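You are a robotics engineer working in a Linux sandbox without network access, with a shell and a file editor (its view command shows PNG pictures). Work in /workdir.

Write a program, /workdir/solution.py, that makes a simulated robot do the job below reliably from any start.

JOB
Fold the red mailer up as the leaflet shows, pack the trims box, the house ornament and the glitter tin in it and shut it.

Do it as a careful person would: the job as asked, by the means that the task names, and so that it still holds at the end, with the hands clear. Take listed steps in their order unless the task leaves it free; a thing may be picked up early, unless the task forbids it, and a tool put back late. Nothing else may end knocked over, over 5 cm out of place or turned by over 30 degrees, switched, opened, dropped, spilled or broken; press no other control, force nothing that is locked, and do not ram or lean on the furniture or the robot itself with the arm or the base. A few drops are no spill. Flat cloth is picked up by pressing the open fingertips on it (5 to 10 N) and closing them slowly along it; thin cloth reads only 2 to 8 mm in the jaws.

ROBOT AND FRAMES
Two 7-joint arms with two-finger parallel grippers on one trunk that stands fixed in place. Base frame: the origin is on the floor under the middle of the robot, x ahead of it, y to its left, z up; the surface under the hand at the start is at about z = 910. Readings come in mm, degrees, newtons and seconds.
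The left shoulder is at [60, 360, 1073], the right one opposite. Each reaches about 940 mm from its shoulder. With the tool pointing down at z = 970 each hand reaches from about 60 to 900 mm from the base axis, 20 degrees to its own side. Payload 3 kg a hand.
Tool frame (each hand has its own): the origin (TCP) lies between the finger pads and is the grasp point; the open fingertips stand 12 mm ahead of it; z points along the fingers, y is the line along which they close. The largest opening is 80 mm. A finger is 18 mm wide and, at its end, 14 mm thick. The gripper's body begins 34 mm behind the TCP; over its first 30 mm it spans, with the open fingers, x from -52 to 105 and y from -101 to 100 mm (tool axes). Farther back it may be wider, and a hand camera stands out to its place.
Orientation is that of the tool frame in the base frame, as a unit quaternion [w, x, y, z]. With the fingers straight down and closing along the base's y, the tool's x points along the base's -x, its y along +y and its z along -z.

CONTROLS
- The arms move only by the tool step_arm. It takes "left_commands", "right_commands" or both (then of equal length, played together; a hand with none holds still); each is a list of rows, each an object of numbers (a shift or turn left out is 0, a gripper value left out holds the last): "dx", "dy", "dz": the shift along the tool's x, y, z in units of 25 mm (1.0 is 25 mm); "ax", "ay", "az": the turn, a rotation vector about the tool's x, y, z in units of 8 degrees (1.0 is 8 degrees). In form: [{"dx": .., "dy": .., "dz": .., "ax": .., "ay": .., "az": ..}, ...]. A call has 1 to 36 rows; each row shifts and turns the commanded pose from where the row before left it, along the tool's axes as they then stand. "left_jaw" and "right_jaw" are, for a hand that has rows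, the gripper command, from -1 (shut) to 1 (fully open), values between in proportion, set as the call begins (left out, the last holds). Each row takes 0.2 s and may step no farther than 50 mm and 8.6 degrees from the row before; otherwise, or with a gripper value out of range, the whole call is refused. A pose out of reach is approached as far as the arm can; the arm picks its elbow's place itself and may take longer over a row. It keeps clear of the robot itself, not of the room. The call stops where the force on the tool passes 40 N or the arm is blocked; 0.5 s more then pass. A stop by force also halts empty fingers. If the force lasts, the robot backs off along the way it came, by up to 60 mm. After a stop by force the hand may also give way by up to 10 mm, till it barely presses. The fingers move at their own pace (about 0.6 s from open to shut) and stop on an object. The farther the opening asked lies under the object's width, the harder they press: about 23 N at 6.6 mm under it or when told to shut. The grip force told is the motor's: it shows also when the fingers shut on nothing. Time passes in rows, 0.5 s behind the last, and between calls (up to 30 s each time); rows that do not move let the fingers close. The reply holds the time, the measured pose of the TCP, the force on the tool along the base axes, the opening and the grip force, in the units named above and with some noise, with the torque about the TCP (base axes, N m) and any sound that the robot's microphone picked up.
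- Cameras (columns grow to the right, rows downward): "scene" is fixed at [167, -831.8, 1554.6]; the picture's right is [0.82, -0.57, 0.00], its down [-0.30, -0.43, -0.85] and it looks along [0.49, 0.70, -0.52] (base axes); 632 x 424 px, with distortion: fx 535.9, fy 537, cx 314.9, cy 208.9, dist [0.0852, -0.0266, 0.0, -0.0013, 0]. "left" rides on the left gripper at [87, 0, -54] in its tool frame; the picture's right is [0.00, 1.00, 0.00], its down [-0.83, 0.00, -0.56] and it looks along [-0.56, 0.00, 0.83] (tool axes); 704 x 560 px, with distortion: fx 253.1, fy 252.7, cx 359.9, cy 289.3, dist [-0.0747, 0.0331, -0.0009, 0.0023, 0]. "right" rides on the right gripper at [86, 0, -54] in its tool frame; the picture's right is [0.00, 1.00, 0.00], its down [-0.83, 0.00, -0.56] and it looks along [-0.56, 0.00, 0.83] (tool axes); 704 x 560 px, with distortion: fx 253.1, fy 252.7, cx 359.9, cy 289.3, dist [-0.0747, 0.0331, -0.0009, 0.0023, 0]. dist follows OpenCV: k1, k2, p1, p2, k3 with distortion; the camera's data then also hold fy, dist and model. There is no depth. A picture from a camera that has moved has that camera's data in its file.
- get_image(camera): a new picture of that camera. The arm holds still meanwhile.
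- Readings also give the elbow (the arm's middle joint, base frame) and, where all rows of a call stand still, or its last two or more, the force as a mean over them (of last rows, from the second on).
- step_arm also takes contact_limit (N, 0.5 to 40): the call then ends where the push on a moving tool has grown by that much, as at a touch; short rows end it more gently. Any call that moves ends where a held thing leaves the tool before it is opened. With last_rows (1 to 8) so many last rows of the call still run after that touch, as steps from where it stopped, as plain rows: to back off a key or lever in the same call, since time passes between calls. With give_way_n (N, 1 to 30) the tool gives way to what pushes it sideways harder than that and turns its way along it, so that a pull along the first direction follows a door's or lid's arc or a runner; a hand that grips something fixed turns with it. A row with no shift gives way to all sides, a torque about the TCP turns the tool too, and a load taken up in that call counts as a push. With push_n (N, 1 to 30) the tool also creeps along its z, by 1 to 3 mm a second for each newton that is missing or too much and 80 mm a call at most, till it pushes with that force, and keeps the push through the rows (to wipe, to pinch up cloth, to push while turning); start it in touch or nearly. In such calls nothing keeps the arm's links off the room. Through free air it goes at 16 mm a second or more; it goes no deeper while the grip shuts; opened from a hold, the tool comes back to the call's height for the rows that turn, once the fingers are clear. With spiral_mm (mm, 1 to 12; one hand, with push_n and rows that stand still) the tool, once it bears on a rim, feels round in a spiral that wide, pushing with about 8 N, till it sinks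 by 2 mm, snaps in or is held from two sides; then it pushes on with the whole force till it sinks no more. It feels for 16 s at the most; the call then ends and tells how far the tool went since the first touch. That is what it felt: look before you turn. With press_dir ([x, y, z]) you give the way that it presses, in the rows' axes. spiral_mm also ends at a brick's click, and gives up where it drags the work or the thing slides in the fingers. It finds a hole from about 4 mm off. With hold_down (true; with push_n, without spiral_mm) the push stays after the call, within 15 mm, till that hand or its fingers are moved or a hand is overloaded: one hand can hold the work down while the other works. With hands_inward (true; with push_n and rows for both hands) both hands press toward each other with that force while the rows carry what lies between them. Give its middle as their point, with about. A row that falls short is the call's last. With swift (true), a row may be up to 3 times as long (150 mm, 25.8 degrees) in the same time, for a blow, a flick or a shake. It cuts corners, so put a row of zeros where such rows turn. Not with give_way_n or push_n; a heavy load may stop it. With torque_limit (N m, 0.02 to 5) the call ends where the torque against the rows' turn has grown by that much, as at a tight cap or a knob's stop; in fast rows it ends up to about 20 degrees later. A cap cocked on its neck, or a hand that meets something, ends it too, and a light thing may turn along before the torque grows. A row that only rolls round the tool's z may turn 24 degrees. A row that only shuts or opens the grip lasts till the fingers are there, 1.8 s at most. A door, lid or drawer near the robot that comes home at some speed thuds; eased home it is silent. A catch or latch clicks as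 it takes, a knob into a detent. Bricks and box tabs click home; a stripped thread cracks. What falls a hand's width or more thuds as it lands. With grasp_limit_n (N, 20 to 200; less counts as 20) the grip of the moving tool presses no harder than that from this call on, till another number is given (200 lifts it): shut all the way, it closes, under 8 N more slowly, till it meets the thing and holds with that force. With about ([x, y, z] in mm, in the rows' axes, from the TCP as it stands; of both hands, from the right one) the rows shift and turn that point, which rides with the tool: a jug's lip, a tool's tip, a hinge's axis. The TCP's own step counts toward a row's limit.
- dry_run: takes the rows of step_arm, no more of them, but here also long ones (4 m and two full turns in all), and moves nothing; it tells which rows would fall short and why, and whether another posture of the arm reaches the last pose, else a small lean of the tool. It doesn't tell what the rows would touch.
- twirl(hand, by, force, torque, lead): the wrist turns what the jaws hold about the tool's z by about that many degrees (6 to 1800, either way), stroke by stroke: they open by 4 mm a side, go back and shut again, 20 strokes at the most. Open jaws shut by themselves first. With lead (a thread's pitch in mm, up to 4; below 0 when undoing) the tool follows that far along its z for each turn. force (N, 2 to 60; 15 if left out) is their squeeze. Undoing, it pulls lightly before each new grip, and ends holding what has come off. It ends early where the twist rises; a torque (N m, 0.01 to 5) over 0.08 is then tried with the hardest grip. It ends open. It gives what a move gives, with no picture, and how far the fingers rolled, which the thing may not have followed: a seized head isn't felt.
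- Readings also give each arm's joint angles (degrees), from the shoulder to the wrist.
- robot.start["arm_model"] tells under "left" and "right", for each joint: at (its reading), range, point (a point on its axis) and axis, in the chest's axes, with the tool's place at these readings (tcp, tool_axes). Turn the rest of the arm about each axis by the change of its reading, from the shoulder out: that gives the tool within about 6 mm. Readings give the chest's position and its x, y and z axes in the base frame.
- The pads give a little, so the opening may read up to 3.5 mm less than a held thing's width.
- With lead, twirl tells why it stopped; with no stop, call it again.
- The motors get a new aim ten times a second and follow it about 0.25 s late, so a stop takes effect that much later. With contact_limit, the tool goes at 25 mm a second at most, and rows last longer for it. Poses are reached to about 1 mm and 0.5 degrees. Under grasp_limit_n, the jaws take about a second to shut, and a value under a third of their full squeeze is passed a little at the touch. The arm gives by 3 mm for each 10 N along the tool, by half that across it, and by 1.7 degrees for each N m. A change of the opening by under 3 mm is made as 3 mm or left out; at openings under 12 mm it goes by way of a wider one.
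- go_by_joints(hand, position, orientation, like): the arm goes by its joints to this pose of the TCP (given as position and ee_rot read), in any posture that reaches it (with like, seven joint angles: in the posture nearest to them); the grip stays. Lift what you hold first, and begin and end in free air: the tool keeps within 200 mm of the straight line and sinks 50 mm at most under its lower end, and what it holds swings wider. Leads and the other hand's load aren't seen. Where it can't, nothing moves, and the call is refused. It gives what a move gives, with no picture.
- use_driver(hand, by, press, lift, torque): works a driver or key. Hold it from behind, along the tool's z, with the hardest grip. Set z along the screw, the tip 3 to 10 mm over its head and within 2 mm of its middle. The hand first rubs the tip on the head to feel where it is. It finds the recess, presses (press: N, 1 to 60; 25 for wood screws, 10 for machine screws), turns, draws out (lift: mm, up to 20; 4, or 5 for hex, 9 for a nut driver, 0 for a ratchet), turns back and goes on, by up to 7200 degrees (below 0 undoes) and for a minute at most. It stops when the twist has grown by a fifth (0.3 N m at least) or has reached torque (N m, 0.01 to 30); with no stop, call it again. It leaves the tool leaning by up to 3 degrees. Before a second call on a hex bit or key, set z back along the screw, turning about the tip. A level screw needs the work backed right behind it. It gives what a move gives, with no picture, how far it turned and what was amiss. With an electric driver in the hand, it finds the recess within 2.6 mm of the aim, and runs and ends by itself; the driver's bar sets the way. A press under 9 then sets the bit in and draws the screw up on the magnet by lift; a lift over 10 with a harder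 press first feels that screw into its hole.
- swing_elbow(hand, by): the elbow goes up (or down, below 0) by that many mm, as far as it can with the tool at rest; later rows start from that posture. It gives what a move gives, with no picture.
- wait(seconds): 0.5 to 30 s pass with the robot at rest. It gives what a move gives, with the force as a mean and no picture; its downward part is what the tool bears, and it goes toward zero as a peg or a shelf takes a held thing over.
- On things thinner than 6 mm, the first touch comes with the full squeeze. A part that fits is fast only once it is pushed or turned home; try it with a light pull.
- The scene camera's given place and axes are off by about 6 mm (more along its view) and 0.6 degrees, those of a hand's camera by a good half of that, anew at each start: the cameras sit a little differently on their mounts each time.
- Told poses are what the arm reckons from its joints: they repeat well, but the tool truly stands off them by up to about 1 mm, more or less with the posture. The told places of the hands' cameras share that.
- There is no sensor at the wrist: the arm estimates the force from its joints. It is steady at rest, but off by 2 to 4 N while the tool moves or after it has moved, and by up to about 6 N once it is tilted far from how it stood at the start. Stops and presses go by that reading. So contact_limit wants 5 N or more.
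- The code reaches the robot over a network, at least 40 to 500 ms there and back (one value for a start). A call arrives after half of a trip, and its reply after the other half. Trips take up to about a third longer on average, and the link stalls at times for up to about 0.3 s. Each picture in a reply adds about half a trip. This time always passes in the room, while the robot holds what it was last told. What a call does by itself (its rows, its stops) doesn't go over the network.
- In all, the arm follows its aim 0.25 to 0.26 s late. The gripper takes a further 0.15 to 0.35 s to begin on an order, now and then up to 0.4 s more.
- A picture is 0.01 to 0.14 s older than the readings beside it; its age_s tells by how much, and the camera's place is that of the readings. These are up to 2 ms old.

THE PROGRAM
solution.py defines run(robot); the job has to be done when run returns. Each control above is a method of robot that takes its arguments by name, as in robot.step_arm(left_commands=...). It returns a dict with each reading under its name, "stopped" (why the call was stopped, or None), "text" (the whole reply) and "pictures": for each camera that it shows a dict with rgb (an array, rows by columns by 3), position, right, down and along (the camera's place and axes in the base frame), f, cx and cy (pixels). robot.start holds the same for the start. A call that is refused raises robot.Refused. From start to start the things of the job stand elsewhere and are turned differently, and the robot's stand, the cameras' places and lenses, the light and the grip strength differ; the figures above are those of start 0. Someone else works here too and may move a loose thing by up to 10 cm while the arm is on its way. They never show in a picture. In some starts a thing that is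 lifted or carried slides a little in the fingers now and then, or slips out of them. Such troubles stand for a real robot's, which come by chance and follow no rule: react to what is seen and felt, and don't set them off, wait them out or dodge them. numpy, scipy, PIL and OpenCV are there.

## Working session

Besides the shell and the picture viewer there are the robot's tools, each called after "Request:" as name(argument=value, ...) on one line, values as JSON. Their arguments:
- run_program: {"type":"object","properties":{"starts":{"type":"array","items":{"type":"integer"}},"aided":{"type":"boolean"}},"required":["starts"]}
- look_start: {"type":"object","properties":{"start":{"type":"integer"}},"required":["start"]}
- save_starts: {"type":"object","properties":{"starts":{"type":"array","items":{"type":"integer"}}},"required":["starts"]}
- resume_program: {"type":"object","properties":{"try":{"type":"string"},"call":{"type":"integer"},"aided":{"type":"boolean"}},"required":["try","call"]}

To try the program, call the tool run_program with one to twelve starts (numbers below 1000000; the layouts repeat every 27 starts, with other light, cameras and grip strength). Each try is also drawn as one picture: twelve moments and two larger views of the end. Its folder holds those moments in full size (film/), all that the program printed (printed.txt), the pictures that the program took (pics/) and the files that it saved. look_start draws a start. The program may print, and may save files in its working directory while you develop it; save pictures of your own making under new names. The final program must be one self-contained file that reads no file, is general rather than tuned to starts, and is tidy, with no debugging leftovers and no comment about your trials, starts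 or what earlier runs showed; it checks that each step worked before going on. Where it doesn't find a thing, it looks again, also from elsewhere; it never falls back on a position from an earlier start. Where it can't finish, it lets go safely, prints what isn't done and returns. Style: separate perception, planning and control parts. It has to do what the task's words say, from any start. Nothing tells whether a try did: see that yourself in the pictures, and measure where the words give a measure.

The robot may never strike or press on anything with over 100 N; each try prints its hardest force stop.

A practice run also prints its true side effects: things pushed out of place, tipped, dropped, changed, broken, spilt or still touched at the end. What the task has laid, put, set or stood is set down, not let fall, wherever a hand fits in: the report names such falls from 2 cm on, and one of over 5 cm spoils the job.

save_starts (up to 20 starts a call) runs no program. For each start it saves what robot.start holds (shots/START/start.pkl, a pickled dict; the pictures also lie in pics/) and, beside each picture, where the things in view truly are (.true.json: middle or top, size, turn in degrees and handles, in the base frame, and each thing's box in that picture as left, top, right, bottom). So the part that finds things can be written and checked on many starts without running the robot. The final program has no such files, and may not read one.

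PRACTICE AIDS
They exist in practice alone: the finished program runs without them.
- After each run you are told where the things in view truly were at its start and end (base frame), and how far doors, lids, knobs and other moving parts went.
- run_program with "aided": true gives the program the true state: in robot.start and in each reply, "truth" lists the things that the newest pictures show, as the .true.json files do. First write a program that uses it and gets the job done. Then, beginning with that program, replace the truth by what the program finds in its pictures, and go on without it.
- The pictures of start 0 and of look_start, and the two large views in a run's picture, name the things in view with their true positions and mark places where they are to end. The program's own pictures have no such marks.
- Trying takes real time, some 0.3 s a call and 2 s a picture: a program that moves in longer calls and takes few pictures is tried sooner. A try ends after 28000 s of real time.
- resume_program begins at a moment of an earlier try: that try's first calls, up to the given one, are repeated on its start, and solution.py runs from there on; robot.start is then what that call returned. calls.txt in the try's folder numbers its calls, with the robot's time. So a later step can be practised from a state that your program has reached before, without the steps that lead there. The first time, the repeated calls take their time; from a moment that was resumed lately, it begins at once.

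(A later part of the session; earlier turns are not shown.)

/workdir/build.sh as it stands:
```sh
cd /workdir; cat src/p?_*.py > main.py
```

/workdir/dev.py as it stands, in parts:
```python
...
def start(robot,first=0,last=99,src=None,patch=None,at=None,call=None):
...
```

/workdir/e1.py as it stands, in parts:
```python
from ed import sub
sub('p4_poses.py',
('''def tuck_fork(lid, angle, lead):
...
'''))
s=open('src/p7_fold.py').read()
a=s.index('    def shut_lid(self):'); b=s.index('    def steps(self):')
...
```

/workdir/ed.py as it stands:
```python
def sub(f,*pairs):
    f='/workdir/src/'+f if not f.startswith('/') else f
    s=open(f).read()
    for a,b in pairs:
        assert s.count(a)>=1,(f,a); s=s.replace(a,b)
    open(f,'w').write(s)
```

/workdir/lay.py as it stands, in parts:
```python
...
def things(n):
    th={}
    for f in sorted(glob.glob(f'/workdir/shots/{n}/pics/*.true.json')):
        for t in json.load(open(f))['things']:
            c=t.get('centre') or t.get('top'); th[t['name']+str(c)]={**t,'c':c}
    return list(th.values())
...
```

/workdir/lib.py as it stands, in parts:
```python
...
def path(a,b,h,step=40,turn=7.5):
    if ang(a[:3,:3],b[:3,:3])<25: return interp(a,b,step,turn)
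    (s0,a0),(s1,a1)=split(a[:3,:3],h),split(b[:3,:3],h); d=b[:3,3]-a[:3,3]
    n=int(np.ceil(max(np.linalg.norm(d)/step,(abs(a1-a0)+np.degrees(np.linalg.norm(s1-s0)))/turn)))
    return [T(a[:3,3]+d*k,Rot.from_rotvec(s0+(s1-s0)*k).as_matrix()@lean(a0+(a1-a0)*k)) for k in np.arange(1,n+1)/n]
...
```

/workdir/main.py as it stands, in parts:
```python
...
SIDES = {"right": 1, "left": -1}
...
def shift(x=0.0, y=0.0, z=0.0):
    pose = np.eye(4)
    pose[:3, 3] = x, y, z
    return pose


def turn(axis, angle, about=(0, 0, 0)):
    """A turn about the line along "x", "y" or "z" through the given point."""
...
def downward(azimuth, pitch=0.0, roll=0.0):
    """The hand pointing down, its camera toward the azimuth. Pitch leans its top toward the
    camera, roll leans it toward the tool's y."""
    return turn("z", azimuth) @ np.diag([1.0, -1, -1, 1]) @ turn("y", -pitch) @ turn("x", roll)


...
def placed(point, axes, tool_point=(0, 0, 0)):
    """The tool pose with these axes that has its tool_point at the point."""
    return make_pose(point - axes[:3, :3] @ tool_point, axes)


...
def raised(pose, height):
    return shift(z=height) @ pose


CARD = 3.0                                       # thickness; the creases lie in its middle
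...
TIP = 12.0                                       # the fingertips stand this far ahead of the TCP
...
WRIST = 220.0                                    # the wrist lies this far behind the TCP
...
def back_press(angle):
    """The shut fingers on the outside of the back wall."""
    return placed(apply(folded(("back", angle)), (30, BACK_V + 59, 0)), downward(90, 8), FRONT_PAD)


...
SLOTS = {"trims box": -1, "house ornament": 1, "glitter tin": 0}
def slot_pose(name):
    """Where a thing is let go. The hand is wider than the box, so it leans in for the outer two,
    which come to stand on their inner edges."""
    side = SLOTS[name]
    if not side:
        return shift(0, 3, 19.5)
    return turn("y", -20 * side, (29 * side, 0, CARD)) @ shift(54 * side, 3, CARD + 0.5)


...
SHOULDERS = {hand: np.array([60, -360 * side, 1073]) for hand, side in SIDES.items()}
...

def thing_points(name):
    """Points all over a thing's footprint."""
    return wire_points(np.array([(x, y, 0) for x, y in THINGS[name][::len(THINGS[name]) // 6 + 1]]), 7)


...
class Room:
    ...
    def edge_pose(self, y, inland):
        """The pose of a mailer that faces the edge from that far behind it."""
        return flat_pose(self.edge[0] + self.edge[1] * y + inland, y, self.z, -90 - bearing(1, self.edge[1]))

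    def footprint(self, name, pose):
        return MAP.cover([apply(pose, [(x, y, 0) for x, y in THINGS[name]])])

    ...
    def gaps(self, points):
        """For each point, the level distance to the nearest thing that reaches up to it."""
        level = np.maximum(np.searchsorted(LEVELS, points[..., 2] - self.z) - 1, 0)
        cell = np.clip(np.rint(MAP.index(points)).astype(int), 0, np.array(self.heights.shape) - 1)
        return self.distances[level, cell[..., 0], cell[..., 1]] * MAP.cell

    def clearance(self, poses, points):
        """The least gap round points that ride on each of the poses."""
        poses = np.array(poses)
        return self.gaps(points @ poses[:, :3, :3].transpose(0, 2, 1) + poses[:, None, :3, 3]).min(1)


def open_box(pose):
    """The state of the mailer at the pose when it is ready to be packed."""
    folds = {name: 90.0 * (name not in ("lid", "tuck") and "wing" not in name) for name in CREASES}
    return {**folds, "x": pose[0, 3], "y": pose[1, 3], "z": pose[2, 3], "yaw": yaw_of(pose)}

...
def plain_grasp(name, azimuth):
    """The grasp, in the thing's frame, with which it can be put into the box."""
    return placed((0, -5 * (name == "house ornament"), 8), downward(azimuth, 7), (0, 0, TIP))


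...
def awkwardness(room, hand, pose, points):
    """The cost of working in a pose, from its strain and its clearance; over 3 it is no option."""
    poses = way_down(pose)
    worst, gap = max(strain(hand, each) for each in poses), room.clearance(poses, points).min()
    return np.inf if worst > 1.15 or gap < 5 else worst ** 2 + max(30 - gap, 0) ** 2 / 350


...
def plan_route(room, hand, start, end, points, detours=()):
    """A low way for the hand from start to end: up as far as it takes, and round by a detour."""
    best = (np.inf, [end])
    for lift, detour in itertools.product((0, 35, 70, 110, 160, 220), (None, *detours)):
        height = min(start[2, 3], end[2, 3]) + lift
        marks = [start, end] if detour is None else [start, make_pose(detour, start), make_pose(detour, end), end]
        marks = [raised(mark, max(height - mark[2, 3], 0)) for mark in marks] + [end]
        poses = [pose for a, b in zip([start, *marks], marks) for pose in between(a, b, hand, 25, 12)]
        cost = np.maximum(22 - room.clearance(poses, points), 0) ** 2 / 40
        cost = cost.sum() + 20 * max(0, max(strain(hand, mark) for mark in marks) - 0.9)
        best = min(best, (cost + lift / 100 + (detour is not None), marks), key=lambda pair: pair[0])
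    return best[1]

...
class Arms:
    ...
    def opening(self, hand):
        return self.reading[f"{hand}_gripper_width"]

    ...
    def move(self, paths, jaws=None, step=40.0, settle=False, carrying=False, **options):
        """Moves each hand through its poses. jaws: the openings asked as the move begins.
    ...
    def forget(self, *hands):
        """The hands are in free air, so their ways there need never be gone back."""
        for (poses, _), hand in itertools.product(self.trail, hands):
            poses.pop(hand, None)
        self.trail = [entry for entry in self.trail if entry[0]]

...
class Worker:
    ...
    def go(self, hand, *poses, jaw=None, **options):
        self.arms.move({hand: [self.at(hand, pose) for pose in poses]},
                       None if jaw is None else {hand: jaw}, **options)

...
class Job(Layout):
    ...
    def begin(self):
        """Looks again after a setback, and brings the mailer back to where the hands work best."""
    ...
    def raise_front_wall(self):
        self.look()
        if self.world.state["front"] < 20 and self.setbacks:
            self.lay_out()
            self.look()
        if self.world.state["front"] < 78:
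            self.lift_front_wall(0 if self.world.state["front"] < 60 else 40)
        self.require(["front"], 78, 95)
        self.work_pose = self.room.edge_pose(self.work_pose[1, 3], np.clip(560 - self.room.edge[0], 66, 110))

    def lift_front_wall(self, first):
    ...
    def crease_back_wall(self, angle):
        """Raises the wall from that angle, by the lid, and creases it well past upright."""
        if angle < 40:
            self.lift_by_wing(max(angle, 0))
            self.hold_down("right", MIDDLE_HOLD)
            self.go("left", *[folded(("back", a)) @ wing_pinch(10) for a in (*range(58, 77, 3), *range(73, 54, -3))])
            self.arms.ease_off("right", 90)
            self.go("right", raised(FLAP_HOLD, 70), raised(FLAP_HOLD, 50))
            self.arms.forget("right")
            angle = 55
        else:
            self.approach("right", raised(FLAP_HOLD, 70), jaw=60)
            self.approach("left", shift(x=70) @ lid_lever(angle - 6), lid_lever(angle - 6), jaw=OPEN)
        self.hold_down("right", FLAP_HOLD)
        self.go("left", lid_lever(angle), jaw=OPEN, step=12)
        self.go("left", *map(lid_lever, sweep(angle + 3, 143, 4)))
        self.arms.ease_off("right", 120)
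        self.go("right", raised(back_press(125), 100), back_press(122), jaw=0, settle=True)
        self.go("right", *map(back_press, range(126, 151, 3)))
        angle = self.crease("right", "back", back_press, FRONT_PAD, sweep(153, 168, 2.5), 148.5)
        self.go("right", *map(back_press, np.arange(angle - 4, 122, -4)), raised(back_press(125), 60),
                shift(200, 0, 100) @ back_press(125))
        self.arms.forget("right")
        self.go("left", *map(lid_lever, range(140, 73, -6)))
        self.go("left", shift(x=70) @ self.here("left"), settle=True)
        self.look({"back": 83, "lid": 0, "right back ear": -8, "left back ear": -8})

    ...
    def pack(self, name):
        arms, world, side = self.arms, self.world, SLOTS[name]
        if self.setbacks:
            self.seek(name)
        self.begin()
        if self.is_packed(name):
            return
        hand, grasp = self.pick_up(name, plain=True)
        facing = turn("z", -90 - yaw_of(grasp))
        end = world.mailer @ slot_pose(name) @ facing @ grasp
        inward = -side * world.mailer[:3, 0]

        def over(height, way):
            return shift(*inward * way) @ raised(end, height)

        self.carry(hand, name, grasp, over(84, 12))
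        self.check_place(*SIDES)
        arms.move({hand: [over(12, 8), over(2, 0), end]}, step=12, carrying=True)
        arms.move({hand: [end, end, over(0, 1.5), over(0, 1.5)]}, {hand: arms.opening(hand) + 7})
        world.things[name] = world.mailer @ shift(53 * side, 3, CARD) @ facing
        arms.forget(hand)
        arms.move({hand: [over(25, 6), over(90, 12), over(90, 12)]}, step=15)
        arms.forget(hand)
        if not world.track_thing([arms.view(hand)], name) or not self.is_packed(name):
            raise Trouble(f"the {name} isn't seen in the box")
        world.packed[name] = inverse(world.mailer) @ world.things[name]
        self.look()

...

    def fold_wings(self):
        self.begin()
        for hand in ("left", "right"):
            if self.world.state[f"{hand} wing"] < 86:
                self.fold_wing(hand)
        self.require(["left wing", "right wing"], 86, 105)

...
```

```bash
cd /workdir && cat > e2.py <<'EOF'
from ed import sub
sub('p7_fold.py',
('''        self.go("right", raised(back_press(125), 100), back_press(122), jaw=0, settle=True)
''','''        way = [shift(110, 0, 65) @ back_press(125), raised(back_press(125), 30)]
        self.go("right", *way, back_press(122), jaw=0, settle=True)
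'''),
('''        self.go("right", *map(back_press, np.arange(angle - 4, 122, -4)), raised(back_press(125), 60),
                shift(200, 0, 100) @ back_press(125))
''','''        self.go("right", *map(back_press, np.arange(angle - 4, 122, -4)), *way[::-1], shift(90, 0, 35) @ way[0])
'''),
('''        self.work_pose = self.room.edge_pose(self.work_pose[1, 3], np.clip(560 - self.room.edge[0], 66, 110))
''','''        self.work_pose = self.room.handy_pose(self.work_pose[1, 3])
'''),
('''    def fold_wings(self):
        self.begin()
''','''    def fold_wings(self):
        self.work_pose = self.room.handy_pose(min(self.work_pose[1, 3], 100))
        self.begin()
'''),
('''        arms.move({hand: [end, end, over(0, 1.5), over(0, 1.5)]}, {hand: arms.opening(hand) + 7})
        world.things[name] = world.mailer @ shift(53 * side, 3, CARD) @ facing
        arms.forget(hand)
''','''        width = arms.opening(hand)
        arms.move({hand: [end] * 4}, {hand: width + 7})
        world.things[name] = world.mailer @ shift(55.5 * side, 3, CARD) @ facing
        arms.forget(hand)
        if side:                                 # the inner finger nudges it out, to make room for the third
            arms.move({hand: [end, end, over(0, -1.5), over(0, -3), over(0, -3)]}, {hand: width - 1})
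            arms.move({hand: [over(0, 1.5)] * 2})
'''))
sub('p4_poses.py',
('''        return shift(0, 3, 19.5)
    return turn("y", -20 * side, (29 * side, 0, CARD)) @ shift(54 * side, 3, CARD + 0.5)
''','''        return shift(0, -2, 21.3)
    return turn("y", -20 * side, (29 * side, 0, CARD)) @ shift(54 * side, 3, CARD + 3.5)
'''))
sub('p4_room.py',
('''    return placed((0, -5 * (name == "house ornament"), 8), downward(azimuth, 7), (0, 0, TIP))
''','''    return placed((0, -5 * (name == "house ornament"), 5), downward(azimuth, 7 if SLOTS[name] else 3), (0, 0, TIP))
'''),
('''    def footprint(self, name, pose):''','''    def handy_pose(self, y):
        """Where along the counter's depth the hands work best on the mailer, once it need not stand out."""
        return self.edge_pose(y, np.clip(560 - self.edge[0], 66, 110))

    def footprint(self, name, pose):'''),
('''poses[:, None, :3, 3]).min(1)

''','''poses[:, None, :3, 3]).min(1)

    def arm_clearance(self, hand, poses, points):
        """The same for poses of a hand, with its forearm."""
        return np.minimum(self.clearance(poses, points), self.gaps(forearm_points(hand, poses)).min(1))

'''),
('''def thing_points(name):''','''def forearm_points(hand, poses):
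    """For each tool pose, points under the wrist and the forearm, which bulges toward the other arm."""
    wrists = np.array(poses)[:, :3] @ (0, 0, -WRIST, 1)
    back = (SHOULDERS[hand] - wrists) * (1, 1, 0)
    back /= np.linalg.norm(back, axis=1, keepdims=True)
    inward = np.cross(back, (0, 0, SIDES[hand]))
    return np.stack([wrists + back * along + inward * aside + (0, 0, 0.3 * max(along - 90, 0) - 60)
                     for along in range(50, 211, 40) for aside in range(-50, 126, 35)], 1)


def thing_points(name):'''),
('room.clearance(poses, points).min()\n','room.arm_clearance(hand, poses, points).min()\n'),
('np.maximum(22 - room.clearance(poses, points), 0)','np.maximum(22 - room.arm_clearance(hand, poses, points), 0)'))
EOF
python e2.py && bash build.sh && python -c "
from main import *
print(forearm_points('right',[placed((700,-100,920),downward(180))])[0][[0,5,24,29]])
print(forearm_points('left',[placed((700,100,920),downward(180))])[0][[0,5,24,29]])"; cat mock2.py; cat t9.py | head -30
```

```text
[[ 672.49552349 -165.1421812  1080.        ]
 [ 606.62954027   -3.01053021 1080.        ]
 [ 524.26087115 -225.36250872 1116.        ]
 [ 458.39488793  -63.23085772 1116.        ]]
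[[ 672.49552349  165.1421812  1080.        ]
 [ 606.62954027    3.01053021 1080.        ]
 [ 524.26087115  225.36250872 1116.        ]
 [ 458.39488793   63.23085772 1116.        ]]
"""python3 mock2.py starts... [upto=N]: kinematic run of main.Job on saved surveys"""
import sys,os,glob,pickle,time,traceback
import main; from main import *
from t8 import hands
from geo import ARM,hull,handhand,_samp
from functools import lru_cache
np.set_printoptions(precision=0,suppress=True,linewidth=200)
SP=[_samp(p[-1],6.) for p in PANELS.values()]
@lru_cache(None)
def HH(w): return [hull(p)[1] for p in hand_parts(w)]
def gap(P,w,state):
    Q=inverse(P)@np.hstack([F@S for F,S in zip(panel_poses(state),SP)]); return min((E@Q).max(0).min() for E in HH(round(w)))-1.5
def where():
    f=[x for x in traceback.extract_stack() if x.filename.endswith('main.py') and x.name not in('move','go','go_both','<listcomp>','set_jaws','_in_reach','reaches')]
    return '>'.join(x.name for x in f[-3:])+':%d'%f[-1].lineno, [x.name for x in f]
class Mock:
    class Refused(Exception): pass
    def __init__(s,st):
        s.start=st; s.st=dict(st); s.q={h:np.array(st[h+'_joint angles'],float) for h in ARM}; s.P={h:v[0] for h,v in hands(st).items()}; s.n=0; s.t=0; s.env=[]; s.said=set()
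    def play(s,k,h):
        P,q=s.P[h],s.q[h]; o=[]
        for r in k.get(h+'_commands',[]):
            P=P@make_pose(np.array([r['dx'],r['dy'],r['dz']])*25,Rotation.from_rotvec(np.array([r['ax'],r['ay'],r['az']])*8,True).as_matrix())
            q,ok=ARM[h].ik(P,q,it=12 if abs(r['dx'])+abs(r['dy'])+abs(r['dz'])<2 else 25); o.append((P,q,ok))
        return o
    def dry_run(s,**k):
        ok='reaches' not in where()[1] or all(x[2] for h in ARM for x in s.play(k,h)); return {'text':'every row is in reach' if ok else 'no'}
    def say(s,*a):
        w=where()[0]
        if (w,a[0]) not in s.said: s.said.add((w,a[0])); print('   ',w,*a)
    def step_arm(s,**k):
        s.n+=1; st=s.st=dict(s.st); st.update(text='heard: click',stopped=None); names=where()[1]; tr={}; J=s.job
        for h in ARM:
            o=s.play(k,h); tr[h]=[x[0] for x in o] or [s.P[h]]*36
            if h+'_jaw' in k: w=(k[h+'_jaw']+1)*40; st[h+'_gripper_width']=50 if w==0 and 'pick_up' in names else max(2.8,w)
            if not o: continue
            n=len(o); m=min(ARM[h].margin(x[1]) for x in o); s.P[h],s.q[h],_=o[-1]; w=st[h+'_gripper_width']
            if not all(x[2] for x in o) or m<3: x=min(o,key=lambda x:(x[2],ARM[h].margin(x[1]))); s.say('BAD' if not x[2] else 'tight',h,x[1],x[0][:3,3])
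            x=Rotation.from_matrix(s.P[h][:3,:3]).as_quat(); st[h+'_position']=s.P[h][:3,3]; st[h+'_ee_rot']=[x[3],*x[:3]]; st[h+'_force']=[0,0,28]
            if {'approach','retire','pick_up','carry','travel','pack'}&set(names) and 'slide' not in names:
                g=[gap(x[0],w,J.world.state) for x in o]
                if min(g)<8 and np.argmin(g) not in(0,n-1) or min(g)<0: s.say('near',h,round(min(g)),'row',np.argmin(g),'of',n)
            if J.room and 'survey' not in names:
                c=J.room.clearance([x[0] for x in o],hand_points(w)).min()
                if c<12: s.say('room',h,round(c))
            if not{'survey','lay_out','pack'}&set(names): s.env+=[apply(inverse(J.world.mailer)@x[0],hand_points(w)) for x in o[::2]]
        s.t+=n*.2+.7
        for a,b in list(zip(tr['left'],tr['right']))[:n][::-2]:
            if np.linalg.norm(a[:3,3]-b[:3,3])<330 and (d:=handhand(a,80,b,80))<15: s.say('hands',round(d))
        return st
def job_for(n):
    f=sorted(glob.glob(f'runs/*_start{n}/survey.pkl'))[-1]; raw,tr=pickle.load(open(f,'rb')); V=[View(c,p,hands(r)) for c,p,r in raw]
    r=Mock({**raw[0][2],'pictures':{c:p for c,p,_ in raw[:3]}}); J=r.job=Job(r); J.arms.view=lambda c,p=None:V.pop(0) if V else None
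    J.survey(); W=J.world; W.share=1; W.track=lambda v,m:W.state.update(m) or True; W.track_thing=lambda v,n:True; J.feel_load=lambda h,n,g:g
    return J,r
if __name__=='__main__':
    upto=int(os.environ.get('UPTO',99)); pose=lambda P:np.r_[P[:2,3],yaw_of(P)]
    for n in sys.argv[1:]:
        t0=time.time(); J,r=job_for(n); print('start',n,'blank',pose(J.world.mailer),'work',pose(J.work_pose))
        for f in('park','slide'):
            def w(*a,f=f,g=getattr(J,f)):
                b=pose(J.world.things[a[0]]) if f=='park' else ''; g(*a); print('  ',f,*((a[0],b,pose(J.world.things[a[0]])) if f=='park' else (pose(J.world.mailer),)))
            setattr(J,f,w)
        for name,step in J.steps()[1:upto]:
            try: step()
            except Trouble as e: print('  TROUBLE',name,e); break
        print('  calls',r.n,'sim',round(r.t),'real',round(time.time()-t0),flush=True)
    if r.env:
        E=np.vstack(r.env); pickle.dump(E,open('/tmp/env.pkl','wb'))
from t8 import *
import glob
np.set_printoptions(precision=1,suppress=True,linewidth=200)
def load(n):
    raw,tr=pickle.load(open(f'runs/082_start{n}/survey.pkl','rb'))
    return [View(c,p,hands(r)) for c,p,r in raw],tr
NS=[0,1,3,6,8,11,15,17,19,22,24,26]
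def first(V):
    s={k:0. for k in CREASES+sum(MOUNT_KEYS.values(),[])}; s['z']=910.
    s,q=search_blank(V,s)
    sp={'x':20,'y':20,'yaw':5}
    for c,K in MOUNT_KEYS.items(): sp.update(dict(zip(K,np.array([3.5,3.5,5,.35,.35,.35])*(1.7 if c=='scene' else 1))))
    return fit_mailer(V,s,sp)
if __name__=='__main__':
  acc={}; ALL=[]
  for n in NS:
    V,tr=load(n); t0=time.time(); f,sh=first(V); m=[t for t in tr if t['name']=='red mailer'][0]
    print(n,'%.2f'%sh,np.round([f['x']-m['centre'][0],f['y']-m['centre'][1],wrap(f['yaw']-m['yaw'])],1),np.round([f[k] for k in MOUNT_KEYS['left']+MOUNT_KEYS['right']],1),'%.1f'%(time.time()-t0))
    if n==17:
        from mont import mont; mont([draw(v,f) for v in V[3:9]],'view/a.png',3,.9)
    poses=panel_poses(f)
    for v in V:
        if v.camera=='scene': continue
        panel,local,px,out=RIMS.contour(v,f)
        if not len(px): continue
        off=find_edges(v.red_level,v.red,px,out,3); e=px+np.nan_to_num(off)[:,None]*out
        eye=v.pose(f)[:3,3]; r=v.rays(e,f); P=eye+r*((913-eye[2])/r[:,2])[:,None]; L=apply(inverse(poses[0]),P)
        ALL.append(L[np.isfinite(off)&(np.linalg.norm(P-eye,axis=1)<330)])
        for p,l,q,o in zip(panel,local,L,off):
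            if not np.isfinite(o): continue
```

```bash
cd /workdir && python - <<'EOF'
from ed import sub
sub('p7_fold.py',('''            arms.move({hand: [over(0, 1.5)] * 2})
''','''            arms.move({hand: [over(0, 1.5)] * 2}, {hand: width + 5})
'''))
EOF
bash build.sh; cat > solution.py <<'EOF'
import sys; sys.path.insert(0,'/workdir')
import dev
def run(robot): dev.start(robot)
EOF
```

```text
(no output)
```

Request:
run_program(starts=[3,6,15,16,22,24], aided=true)

```text
start 3: the program ran to its end; ended at 1001 s after 654 calls; force stops 4, the hardest at 41 N; side effects: none; picture: runs/096_start3/film.png
truly, at the start (base frame, mm): red mailer middle [544.0, 33.0, 911.0], turned -87.0 degrees; trims box middle [801.0, -124.0, 919.0], turned 152.0 degrees; red mailer inside top [548.0, 33.0, 913.0], turned -87.0 degrees; house ornament middle [611.0, -285.0, 919.0], turned -99.0 degrees; glitter tin middle [794.0, -245.0, 919.0], turned 31.0 degrees; snowy tree middle [565.0, -357.0, 957.0], turned -90.0 degrees; red door gable middle [502.0, -450.0, 975.0], turned -135.0 degrees; snowy tree middle [618.0, -410.0, 957.0], turned -90.0 degrees; blue window gable middle [531.0, -480.0, 975.0], turned -135.0 degrees; window wall middle [472.0, -420.0, 949.0], turned -135.0 degrees; window wall middle [442.0, -390.0, 949.0], turned -135.0 degrees; wall holder middle [487.0, -435.0, 919.0], turned -135.0 degrees; red mailer left wall top middle [536.0, 202.0, 911.0], turned to 0.0 degrees (shut 90.0, open 0.0); red mailer left outer wall middle [538.0, 165.0, 911.0], turned to -0.0 degrees (shut 90.0, open 0.0); red mailer left inner wall middle [534.0, 239.0, 911.0], turned to 0.0 degrees (shut 90.0, open 0.0); red mailer left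 front ear middle [452.0, 147.0, 911.0], turned to -0.0 degrees (shut 90.0, open 0.0)
truly, at the end (base frame, mm): red mailer middle [561.0, 83.0, 911.0], turned -91.0 degrees; trims box middle [801.0, -124.0, 919.0], turned 152.0 degrees; red mailer inside top [565.0, 83.0, 913.0], turned -91.0 degrees; house ornament middle [611.0, -285.0, 919.0], turned -99.0 degrees; glitter tin middle [794.0, -245.0, 919.0], turned 31.0 degrees; red mailer right lid wing middle [614.0, -30.0, 1032.0], turned to -0.9 degrees (shut 90.0, open 0.0); red mailer right wall top middle [559.0, -12.0, 980.0], turned to 88.5 degrees (shut 90.0, open 0.0); red mailer left lid wing middle [619.0, 194.0, 1032.0], turned to -0.6 degrees (shut 90.0, open 0.0); red mailer left wall top middle [563.0, 178.0, 979.0], turned to 90.7 degrees (shut 90.0, open 0.0); red mailer right outer wall middle [559.0, -16.0, 946.0], turned to 89.6 degrees (shut 90.0, open 0.0); red mailer right inner wall middle [559.0, -8.0, 946.0], turned to 90.9 degrees (shut 90.0, open 0.0); red mailer left outer wall middle [563.0, 181.0, 946.0], turned to 89.6 degrees (shut 90.0, open 0.0); dishwasher tablet middle [622.0, 361.0, 917.0], turned -61.0 degrees; red mailer left inner wall middle [563.0, 174.0, 946.0], turned to 88.7 degrees (shut 90.0, open 0.0); dishwasher tablet middle [635.0, 420.0, 917.0], turned -78.0 degrees; dishwasher tablet middle [620.0, 480.0, 917.0], turned -90.0 degrees
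truly, parts that move: red mailer left wall top turns from 90 (shut) to 0 (open) degrees: 0 at the start, 0 to 99.2 on the way, 90.7 at the end; red mailer left outer wall turns from 90 (shut) to 0 (open) degrees: -0 at the start, -0 to 90.4 on the way, 89.6 at the end; red mailer left inner wall turns from 90 (shut) to 0 (open) degrees: 0 at the start, 0 to 100 on the way, 88.7 at the end; red mailer left front ear turns from 90 (shut) to 0 (open) degrees: -0 at the start, -27.9 to 125.7 on the way, 89.5 at the end; red mailer right outer wall turns from 90 (shut) to 0 (open) degrees: -0 at the start, -2.2 to 90.4 on the way, 89.6 at the end; red mailer right wall top turns from 90 (shut) to 0 (open) degrees: 0 at the start, -0.5 to 98.7 on the way, 88.5 at the end; red mailer left back ear turns from 90 (shut) to 0 (open) degrees: 0 at the start, -25.8 to 134.1 on the way, 89.5 at the end; red mailer right back ear turns from 90 (shut) to 0 (open) degrees: 0 at the start, -25.8 to 135.2 on the way, 89.5 at the end
Trying to roll the left wall in: the left wall's tabs didn't click home.
Trying to roll the left wall in: stopped in row 22 (left hand): the force on the tool passed its limit at 40 N (the readings are from after the stop).
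Trying to roll the left wall in: stopped in row 21 (left hand): the force on the tool passed its limit at 41 N (the readings are from after the stop).
Trying to roll the left wall in: stopped in row 20 (left hand): the force on the tool passed its limit at 40 N (the readings are from after the stop).
Trying to roll the left wall in: stopped in row 20 (left hand): the force on the tool passed its limit at 41 N (the readings are from after the stop).

start 6: the program ran to its end; ended at 893 s after 573 calls; force stops 0; side effects: none; picture: runs/096_start6/film.png
truly, at the start (base frame, mm): red mailer middle [607.0, 73.0, 911.0], turned 34.0 degrees; trims box middle [734.0, -160.0, 919.0], turned -176.0 degrees; red mailer inside top [605.0, 76.0, 913.0], turned 34.0 degrees; house ornament middle [606.0, -186.0, 919.0], turned 161.0 degrees; glitter tin middle [870.0, -53.0, 919.0], turned 12.0 degrees; snowy tree middle [565.0, -307.0, 957.0], turned -90.0 degrees; red door gable middle [502.0, -400.0, 975.0], turned -135.0 degrees; snowy tree middle [618.0, -360.0, 957.0], turned -90.0 degrees; window wall middle [472.0, -370.0, 949.0], turned -135.0 degrees; window wall middle [442.0, -340.0, 949.0], turned -135.0 degrees; blue window gable middle [531.0, -430.0, 975.0], turned -135.0 degrees; wall holder middle [487.0, -385.0, 919.0], turned -135.0 degrees; red mailer left front ear middle [556.0, -65.0, 911.0], turned to -0.0 degrees (shut 90.0, open 0.0); red mailer right back ear middle [658.0, 211.0, 911.0], turned to 0.0 degrees (shut 90.0, open 0.0); red mailer right lid wing middle [603.0, 280.0, 911.0], turned to 0.0 degrees (shut 90.0, open 0.0); red mailer back wall middle [558.0, 146.0, 911.0], turned to -0.0 degrees (shut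 90.0, open 0.0)
truly, at the end (base frame, mm): red mailer middle [564.0, 140.0, 911.0], turned -89.0 degrees; trims box middle [566.0, 196.0, 922.0], turned -91.0 degrees; red mailer inside top [568.0, 140.0, 913.0], turned -89.0 degrees; house ornament middle [569.0, 86.0, 922.0], turned -88.0 degrees; glitter tin middle [870.0, -53.0, 919.0], turned 12.0 degrees; red mailer right lid wing middle [622.0, 29.0, 1032.0], turned to -1.2 degrees (shut 90.0, open 0.0); red mailer tuck flap middle [619.0, 141.0, 1115.0], turned to 0.5 degrees (shut 90.0, open 0.0); red mailer lid middle [619.0, 141.0, 1032.0], turned to 0.4 degrees (shut 90.0, open 0.0); red mailer left lid wing middle [618.0, 253.0, 1032.0], turned to -0.8 degrees (shut 90.0, open 0.0); red mailer left wall top middle [562.0, 235.0, 980.0], turned to 90.0 degrees (shut 90.0, open 0.0); red mailer right wall top middle [566.0, 45.0, 980.0], turned to 89.4 degrees (shut 90.0, open 0.0); red mailer right back ear middle [596.0, 45.0, 944.0], turned to 89.5 degrees (shut 90.0, open 0.0); red mailer left front ear middle [532.0, 235.0, 944.0], turned to 89.5 degrees (shut 90.0, open 0.0); red mailer back wall middle [618.0, 141.0, 946.0], turned to 89.2 degrees (shut 90.0, open 0.0); red mailer left outer wall middle [562.0, 238.0, 946.0], turned to 89.6 degrees (shut 90.0, open 0.0); red mailer right outer wall middle [566.0, 41.0, 946.0], turned to 89.6 degrees (shut 90.0, open 0.0)
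truly, parts that move: red mailer left front ear turns from 90 (shut) to 0 (open) degrees: -0 at the start, -27.9 to 125.7 on the way, 89.5 at the end; red mailer right back ear turns from 90 (shut) to 0 (open) degrees: 0 at the start, -26.7 to 135.7 on the way, 89.5 at the end; red mailer right lid wing turns from 90 (shut) to 0 (open) degrees: 0 at the start, -1.5 to 1.1 on the way, -1.2 at the end; red mailer back wall turns from 90 (shut) to 0 (open) degrees: -0 at the start, -1.6 to 148.3 on the way, 89.2 at the end; red mailer left outer wall turns from 90 (shut) to 0 (open) degrees: -0 at the start, -1.5 to 90.4 on the way, 89.6 at the end; red mailer lid turns from 90 (shut) to 0 (open) degrees: -0 at the start, -0.1 to 11.7 on the way, 0.4 at the end; red mailer front wall turns from 90 (shut) to 0 (open) degrees: 0 at the start, 0 to 147.4 on the way, 89.3 at the end; red mailer left wall top turns from 90 (shut) to 0 (open) degrees: -0 at the start, -0 to 99.2 on the way, 90 at the end
Trying to pack the glitter tin: there is no room to take the glitter tin.
Trying to pack the glitter tin: there is no room to take the glitter tin.
Trying to pack the glitter tin: there is no room to take the glitter tin.
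Trying to pack the glitter tin: there is no room to take the glitter tin.
Trying to pack the glitter tin: there is no room to take the glitter tin.

start 15: the program ran to its end; ended at 88 s after 66 calls; force stops 0; side effects: none; picture: runs/096_start15/film.png
truly, at the start (base frame, mm): red mailer middle [728.0, 101.0, 911.0], turned 65.0 degrees; trims box middle [853.0, -226.0, 919.0], turned -95.0 degrees; red mailer inside top [724.0, 103.0, 913.0], turned 65.0 degrees; house ornament middle [662.0, -224.0, 919.0], turned 85.0 degrees; glitter tin middle [771.0, -134.0, 919.0], turned 156.0 degrees; red door gable middle [602.0, -400.0, 975.0], turned -135.0 degrees; window wall middle [572.0, -370.0, 949.0], turned -135.0 degrees; window wall middle [542.0, -340.0, 949.0], turned -135.0 degrees; blue window gable middle [631.0, -429.0, 975.0], turned -135.0 degrees; wall holder middle [587.0, -385.0, 919.0], turned -135.0 degrees; snowy tree middle [665.0, -307.0, 957.0], turned -90.0 degrees; snowy tree middle [718.0, -360.0, 957.0], turned -90.0 degrees; red mailer lid middle [570.0, 175.0, 911.0], turned to -0.0 degrees (shut 90.0, open 0.0); church base middle [438.0, -533.0, 951.0], turned -135.0 degrees; red mailer tuck flap middle [495.0, 210.0, 911.0], turned to -0.0 degrees (shut 90.0, open 0.0); red mailer left lid wing middle [523.0, 74.0, 911.0], turned to 0.0 degrees (shut 90.0, open 0.0)
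truly, at the end (base frame, mm): red mailer middle [675.0, 64.0, 912.0], turned -16.0 degrees; trims box middle [853.0, -226.0, 919.0], turned -95.0 degrees; red mailer inside top [676.0, 68.0, 914.0], turned -16.0 degrees; house ornament middle [662.0, -224.0, 919.0], turned 85.0 degrees; glitter tin middle [755.0, -182.0, 919.0], turned 150.0 degrees; red mailer left lid wing middle [615.0, 262.0, 912.0], turned to 0.1 degrees (shut 90.0, open 0.0); red mailer front wall middle [651.0, -21.0, 912.0], turned to 0.6 degrees (shut 90.0, open 0.0); red mailer left back ear middle [585.0, 180.0, 913.0], turned to 0.1 degrees (shut 90.0, open 0.0); red mailer left front ear middle [537.0, 13.0, 912.0], turned to -0.1 degrees (shut 90.0, open 0.0); red mailer lid middle [723.0, 231.0, 912.0], turned to -0.4 degrees (shut 90.0, open 0.0); red mailer tuck flap middle [746.0, 311.0, 912.0], turned to 0.7 degrees (shut 90.0, open 0.0); red mailer back wall middle [699.0, 148.0, 913.0], turned to -0.6 degrees (shut 90.0, open 0.0); red mailer right front ear middle [765.0, -52.0, 912.0], turned to 0.0 degrees (shut 90.0, open 0.0); red mailer left outer wall middle [548.0, 100.0, 911.0], turned to -1.4 degrees (shut 90.0, open 0.0); dishwasher tablet middle [720.0, 410.0, 917.0], turned -66.0 degrees; red mailer left wall top middle [512.0, 110.0, 911.0], turned to 0.2 degrees (shut 90.0, open 0.0)
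truly, parts that move: red mailer lid turns from 90 (shut) to 0 (open) degrees: -0 at the start, -0.5 to 0.4 on the way, -0.4 at the end; red mailer tuck flap turns from 90 (shut) to 0 (open) degrees: -0 at the start, -0 to 1.1 on the way, 0.7 at the end; red mailer left lid wing turns from 90 (shut) to 0 (open) degrees: 0 at the start, 0 to 0.1 on the way, 0.1 at the end; red mailer right lid wing turns from 90 (shut) to 0 (open) degrees: 0 at the start, 0 to 0.1 on the way, 0.1 at the end; red mailer left wall top turns from 90 (shut) to 0 (open) degrees: 0 at the start, 0 to 0.2 on the way, 0.2 at the end; red mailer left outer wall turns from 90 (shut) to 0 (open) degrees: -0 at the start, -3.6 to -0 on the way, -1.4 at the end; red mailer left inner wall turns from 90 (shut) to 0 (open) degrees: 0 at the start, 0 to 0 on the way, 0 at the end; red mailer left back ear turns from 90 (shut) to 0 (open) degrees: 0 at the start, 0 to 0.1 on the way, 0.1 at the end
Trying to lay the blank out: the blank can't be slid from where it lies.
Trying to lay the blank out: the blank can't be slid from where it lies.
Trying to lay the blank out: the blank can't be slid from where it lies.
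Trying to lay the blank out: the blank can't be slid from where it lies.
Trying to lay the blank out: the blank can't be slid from where it lies.

start 16: the program ran to its end; ended at 944 s after 591 calls; force stops 0; side effects: none; picture: runs/096_start16/film.png
truly, at the start (base frame, mm): red mailer middle [607.0, 12.0, 911.0], turned -52.0 degrees; trims box middle [613.0, -273.0, 919.0], turned 170.0 degrees; red mailer inside top [610.0, 15.0, 913.0], turned -52.0 degrees; house ornament middle [515.0, -197.0, 919.0], turned 136.0 degrees; glitter tin middle [749.0, -239.0, 919.0], turned 114.0 degrees; snowy tree middle [515.0, -407.0, 957.0], turned -90.0 degrees; window wall middle [392.0, -440.0, 949.0], turned -135.0 degrees; red mailer left outer wall middle [526.0, 117.0, 911.0], turned to -0.0 degrees (shut 90.0, open 0.0); red mailer left back ear middle [603.0, 159.0, 911.0], turned to 0.0 degrees (shut 90.0, open 0.0); red mailer left wall top middle [503.0, 147.0, 911.0], turned to 0.0 degrees (shut 90.0, open 0.0); window wall middle [422.0, -470.0, 949.0], turned -135.0 degrees; red door gable middle [452.0, -500.0, 975.0], turned -135.0 degrees; red mailer left inner wall middle [481.0, 176.0, 911.0], turned to 0.0 degrees (shut 90.0, open 0.0); snowy tree middle [568.0, -460.0, 957.0], turned -90.0 degrees; red mailer left front ear middle [466.0, 53.0, 911.0], turned to -0.0 degrees (shut 90.0, open 0.0); red mailer left lid wing middle [676.0, 208.0, 911.0], turned to 0.0 degrees (shut 90.0, open 0.0)
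truly, at the end (base frame, mm): red mailer left wall top middle [530.0, 148.0, 979.0], turned to 93.7 degrees (shut 90.0, open 0.0); red mailer right wall top middle [526.0, -42.0, 980.0], turned to 88.0 degrees (shut 90.0, open 0.0); red mailer left lid wing middle [532.0, 139.0, 952.0], turned to 91.5 degrees (shut 90.0, open 0.0); red mailer right lid wing middle [529.0, -33.0, 952.0], turned to 92.1 degrees (shut 90.0, open 0.0); red mailer left outer wall middle [530.0, 152.0, 946.0], turned to 89.6 degrees (shut 90.0, open 0.0); red mailer right outer wall middle [526.0, -45.0, 946.0], turned to 89.6 degrees (shut 90.0, open 0.0); red mailer left inner wall middle [530.0, 144.0, 946.0], turned to 85.7 degrees (shut 90.0, open 0.0); red mailer right inner wall middle [526.0, -38.0, 946.0], turned to 91.4 degrees (shut 90.0, open 0.0); red mailer lid middle [529.0, 53.0, 978.0], turned to 91.5 degrees (shut 90.0, open 0.0); red mailer front wall middle [474.0, 54.0, 945.0], turned to 89.8 degrees (shut 90.0, open 0.0); red mailer tuck flap middle [477.0, 54.0, 945.0], turned to 88.1 degrees (shut 90.0, open 0.0); dishwasher tablet middle [574.0, 312.0, 917.0], turned -56.0 degrees; dishwasher tablet middle [585.0, 370.0, 917.0], turned -78.0 degrees; dishwasher tablet middle [570.0, 430.0, 917.0], turned -90.0 degrees; dishwasher program dial middle [403.0, 265.0, 797.0], turned to 0.0 degrees (shut 0.0, open 240.0); dishwasher start button middle [412.0, -18.0, 791.0], slid to -0.0 (shut 0.0, open 2.0)
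truly, parts that move: red mailer left outer wall turns from 90 (shut) to 0 (open) degrees: -0 at the start, -0.2 to 90.4 on the way, 89.6 at the end; red mailer left back ear turns from 90 (shut) to 0 (open) degrees: 0 at the start, -25.6 to 132.8 on the way, 89.5 at the end; red mailer left wall top turns from 90 (shut) to 0 (open) degrees: 0 at the start, 0 to 99.4 on the way, 93.7 at the end; red mailer left inner wall turns from 90 (shut) to 0 (open) degrees: 0 at the start, 0 to 109.4 on the way, 85.7 at the end; red mailer left front ear turns from 90 (shut) to 0 (open) degrees: -0 at the start, -30.1 to 124 on the way, 89.5 at the end; red mailer left lid wing turns from 90 (shut) to 0 (open) degrees: 0 at the start, -0.4 to 171.9 on the way, 91.5 at the end; red mailer right front ear turns from 90 (shut) to 0 (open) degrees: -0 at the start, -30.1 to 123.6 on the way, 89.5 at the end; red mailer right outer wall turns from 90 (shut) to 0 (open) degrees: -0 at the start, -0.8 to 90.4 on the way, 89.6 at the end

start 22: the program ran to its end; ended at 404 s after 230 calls; force stops 1, the hardest at 40 N; side effects: none; picture: runs/096_start22/film.png
truly, at the start (base frame, mm): red mailer middle [647.0, -16.0, 911.0], turned 2.0 degrees; trims box middle [730.0, -216.0, 919.0], turned 93.0 degrees; red mailer inside top [647.0, -12.0, 913.0], turned 2.0 degrees; house ornament middle [531.0, -289.0, 919.0], turned -9.0 degrees; glitter tin middle [609.0, -327.0, 919.0], turned -101.0 degrees; window wall middle [442.0, -440.0, 949.0], turned -135.0 degrees; red mailer left back ear middle [525.0, 67.0, 911.0], turned to 0.0 degrees (shut 90.0, open 0.0); red mailer back wall middle [644.0, 72.0, 911.0], turned to -0.0 degrees (shut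 90.0, open 0.0); red mailer left outer wall middle [515.0, -20.0, 911.0], turned to -0.0 degrees (shut 90.0, open 0.0); window wall middle [472.0, -470.0, 949.0], turned -135.0 degrees; red mailer left lid wing middle [529.0, 155.0, 911.0], turned to 0.0 degrees (shut 90.0, open 0.0); red mailer left wall top middle [477.0, -21.0, 911.0], turned to -0.0 degrees (shut 90.0, open 0.0); red mailer lid middle [641.0, 159.0, 911.0], turned to -0.0 degrees (shut 90.0, open 0.0); red door gable middle [502.0, -500.0, 975.0], turned -135.0 degrees; snowy tree middle [565.0, -407.0, 957.0], turned -90.0 degrees; red mailer left inner wall middle [441.0, -22.0, 911.0], turned to -0.0 degrees (shut 90.0, open 0.0)
truly, at the end (base frame, mm): red mailer middle [552.0, 50.0, 937.0], turned -84.0 degrees; trims box middle [737.0, -300.0, 919.0], turned 90.0 degrees; red mailer inside top [556.0, 50.0, 936.0], turned -84.0 degrees; house ornament middle [531.0, -289.0, 919.0], turned -9.0 degrees; glitter tin middle [609.0, -327.0, 919.0], turned -101.0 degrees; red mailer left front ear middle [499.0, 164.0, 994.0], turned to -6.4 degrees (shut 90.0, open 0.0); red mailer right front ear middle [524.0, -72.0, 994.0], turned to -6.2 degrees (shut 90.0, open 0.0); red mailer front wall middle [514.0, 46.0, 994.0], turned to 80.3 degrees (shut 90.0, open 0.0); red mailer left outer wall middle [538.0, 182.0, 937.0], turned to 0.1 degrees (shut 90.0, open 0.0); red mailer left wall top middle [534.0, 219.0, 937.0], turned to -0.0 degrees (shut 90.0, open 0.0); red mailer left inner wall middle [530.0, 255.0, 937.0], turned to -0.1 degrees (shut 90.0, open 0.0); red mailer right outer wall middle [566.0, -82.0, 937.0], turned to 0.5 degrees (shut 90.0, open 0.0); red mailer right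 wall top middle [570.0, -119.0, 938.0], turned to 0.9 degrees (shut 90.0, open 0.0); red mailer right inner wall middle [575.0, -155.0, 939.0], turned to 0.8 degrees (shut 90.0, open 0.0); red mailer left back ear middle [619.0, 176.0, 918.0], turned to 14.1 degrees (shut 90.0, open 0.0); red mailer right back ear middle [644.0, -60.0, 912.0], turned to 0.2 degrees (shut 90.0, open 0.0)
truly, parts that move: red mailer left back ear turns from 90 (shut) to 0 (open) degrees: 0 at the start, 0 to 14.2 on the way, 14.1 at the end; red mailer back wall turns from 90 (shut) to 0 (open) degrees: -0 at the start, -0.1 to 54.3 on the way, 30.8 at the end; red mailer left outer wall turns from 90 (shut) to 0 (open) degrees: -0 at the start, -0.2 to 0.3 on the way, 0.1 at the end; red mailer left lid wing turns from 90 (shut) to 0 (open) degrees: 0 at the start, -0.5 to 9.7 on the way, 1.3 at the end; red mailer left wall top turns from 90 (shut) to 0 (open) degrees: -0 at the start, -0 to 0.2 on the way, -0 at the end; red mailer lid turns from 90 (shut) to 0 (open) degrees: -0 at the start, -0.1 to 6.3 on the way, -0.1 at the end; red mailer left inner wall turns from 90 (shut) to 0 (open) degrees: -0 at the start, -0.1 to -0 on the way, -0.1 at the end; red mailer front wall turns from 90 (shut) to 0 (open) degrees: 0 at the start, 0 to 146.6 on the way, 80.3 at the end
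Trying to raise the back wall: stopped in row 3 (right hand): the force on the tool passed its limit at 40 N (the readings are from after the stop).
Trying to raise the back wall: the mailer isn't seen as it should be.
Trying to raise the back wall: the mailer isn't seen as it should be.
Trying to raise the back wall: the mailer isn't seen as it should be.
Trying to raise the back wall: the mailer isn't seen as it should be.

start 24: the program ran to its end; ended at 1279 s after 804 calls; force stops 0; side effects: none; picture: runs/096_start24/film.png
truly, at the start (base frame, mm): red mailer middle [682.0, 165.0, 911.0], turned 37.0 degrees; trims box middle [817.0, -158.0, 919.0], turned 36.0 degrees; red mailer inside top [679.0, 169.0, 913.0], turned 37.0 degrees; house ornament middle [577.0, -154.0, 919.0], turned 165.0 degrees; glitter tin middle [672.0, -57.0, 919.0], turned 79.0 degrees; window wall middle [492.0, -290.0, 949.0], turned -135.0 degrees; window wall middle [522.0, -320.0, 949.0], turned -135.0 degrees; red mailer left lid wing middle [488.0, 238.0, 911.0], turned to 0.0 degrees (shut 90.0, open 0.0); red mailer lid middle [578.0, 305.0, 911.0], turned to -0.0 degrees (shut 90.0, open 0.0); red door gable middle [552.0, -350.0, 975.0], turned -135.0 degrees; red mailer tuck flap middle [528.0, 372.0, 911.0], turned to -0.0 degrees (shut 90.0, open 0.0); red mailer left back ear middle [535.0, 164.0, 911.0], turned to 0.0 degrees (shut 90.0, open 0.0); red mailer back wall middle [629.0, 236.0, 911.0], turned to -0.0 degrees (shut 90.0, open 0.0); blue window gable middle [581.0, -380.0, 975.0], turned -135.0 degrees; snowy tree middle [615.0, -257.0, 957.0], turned -90.0 degrees; wall holder middle [537.0, -335.0, 919.0], turned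 -135.0 degrees
truly, at the end (base frame, mm): red mailer middle [657.0, 94.0, 912.0], turned -80.0 degrees; trims box middle [648.0, 149.0, 922.0], turned 99.0 degrees; red mailer inside top [661.0, 95.0, 913.0], turned -80.0 degrees; house ornament middle [666.0, 41.0, 922.0], turned -78.0 degrees; glitter tin middle [651.0, 93.0, 922.0], turned 85.0 degrees; red mailer left lid wing middle [648.0, 180.0, 1013.0], turned to 91.2 degrees (shut 90.0, open 0.0); red mailer right lid wing middle [679.0, 10.0, 1013.0], turned to 91.0 degrees (shut 90.0, open 0.0); red mailer tuck flap middle [630.0, 89.0, 1076.0], turned to 52.5 degrees (shut 90.0, open 0.0); red mailer left wall top middle [640.0, 187.0, 979.0], turned to 94.9 degrees (shut 90.0, open 0.0); red mailer right wall top middle [674.0, 0.0, 980.0], turned to 88.2 degrees (shut 90.0, open 0.0); red mailer left outer wall middle [639.0, 191.0, 946.0], turned to 89.6 degrees (shut 90.0, open 0.0); red mailer right outer wall middle [674.0, -3.0, 946.0], turned to 89.6 degrees (shut 90.0, open 0.0); red mailer right inner wall middle [673.0, 4.0, 946.0], turned to 91.2 degrees (shut 90.0, open 0.0); red mailer left inner wall middle [641.0, 184.0, 945.0], turned to 85.5 degrees (shut 90.0, open 0.0); red mailer lid middle [685.0, 99.0, 1026.0], turned to 28.5 degrees (shut 90.0, open 0.0); red mailer front wall middle [604.0, 84.0, 945.0], turned to 90.8 degrees (shut 90.0, open 0.0)
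truly, parts that move: red mailer left lid wing turns from 90 (shut) to 0 (open) degrees: 0 at the start, -0.7 to 170.4 on the way, 91.2 at the end; red mailer lid turns from 90 (shut) to 0 (open) degrees: -0 at the start, -6.5 to 61.8 on the way, 28.5 at the end; red mailer tuck flap turns from 90 (shut) to 0 (open) degrees: -0 at the start, -0 to 115 on the way, 52.5 at the end; red mailer left back ear turns from 90 (shut) to 0 (open) degrees: 0 at the start, -28.8 to 135.2 on the way, 89.5 at the end; red mailer back wall turns from 90 (shut) to 0 (open) degrees: -0 at the start, -0.1 to 149 on the way, 90.3 at the end; red mailer left front ear turns from 90 (shut) to 0 (open) degrees: -0 at the start, -26.2 to 124.1 on the way, 89.5 at the end; red mailer right lid wing turns from 90 (shut) to 0 (open) degrees: 0 at the start, -1.5 to 170.2 on the way, 91 at the end; red mailer left outer wall turns from 90 (shut) to 0 (open) degrees: -0 at the start, -0.1 to 90.4 on the way, 89.6 at the end
Trying to pack the house ornament: the mailer isn't seen where it was.
Trying to shut the lid: the lid stands at 36 degrees.
Trying to shut the lid: the lid stands at 26 degrees.
Trying to shut the lid: a move of the right hand is out of reach.
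Trying to shut the lid: a move of the right hand is out of reach.
Trying to shut the lid: a move of the right hand is out of reach.
```

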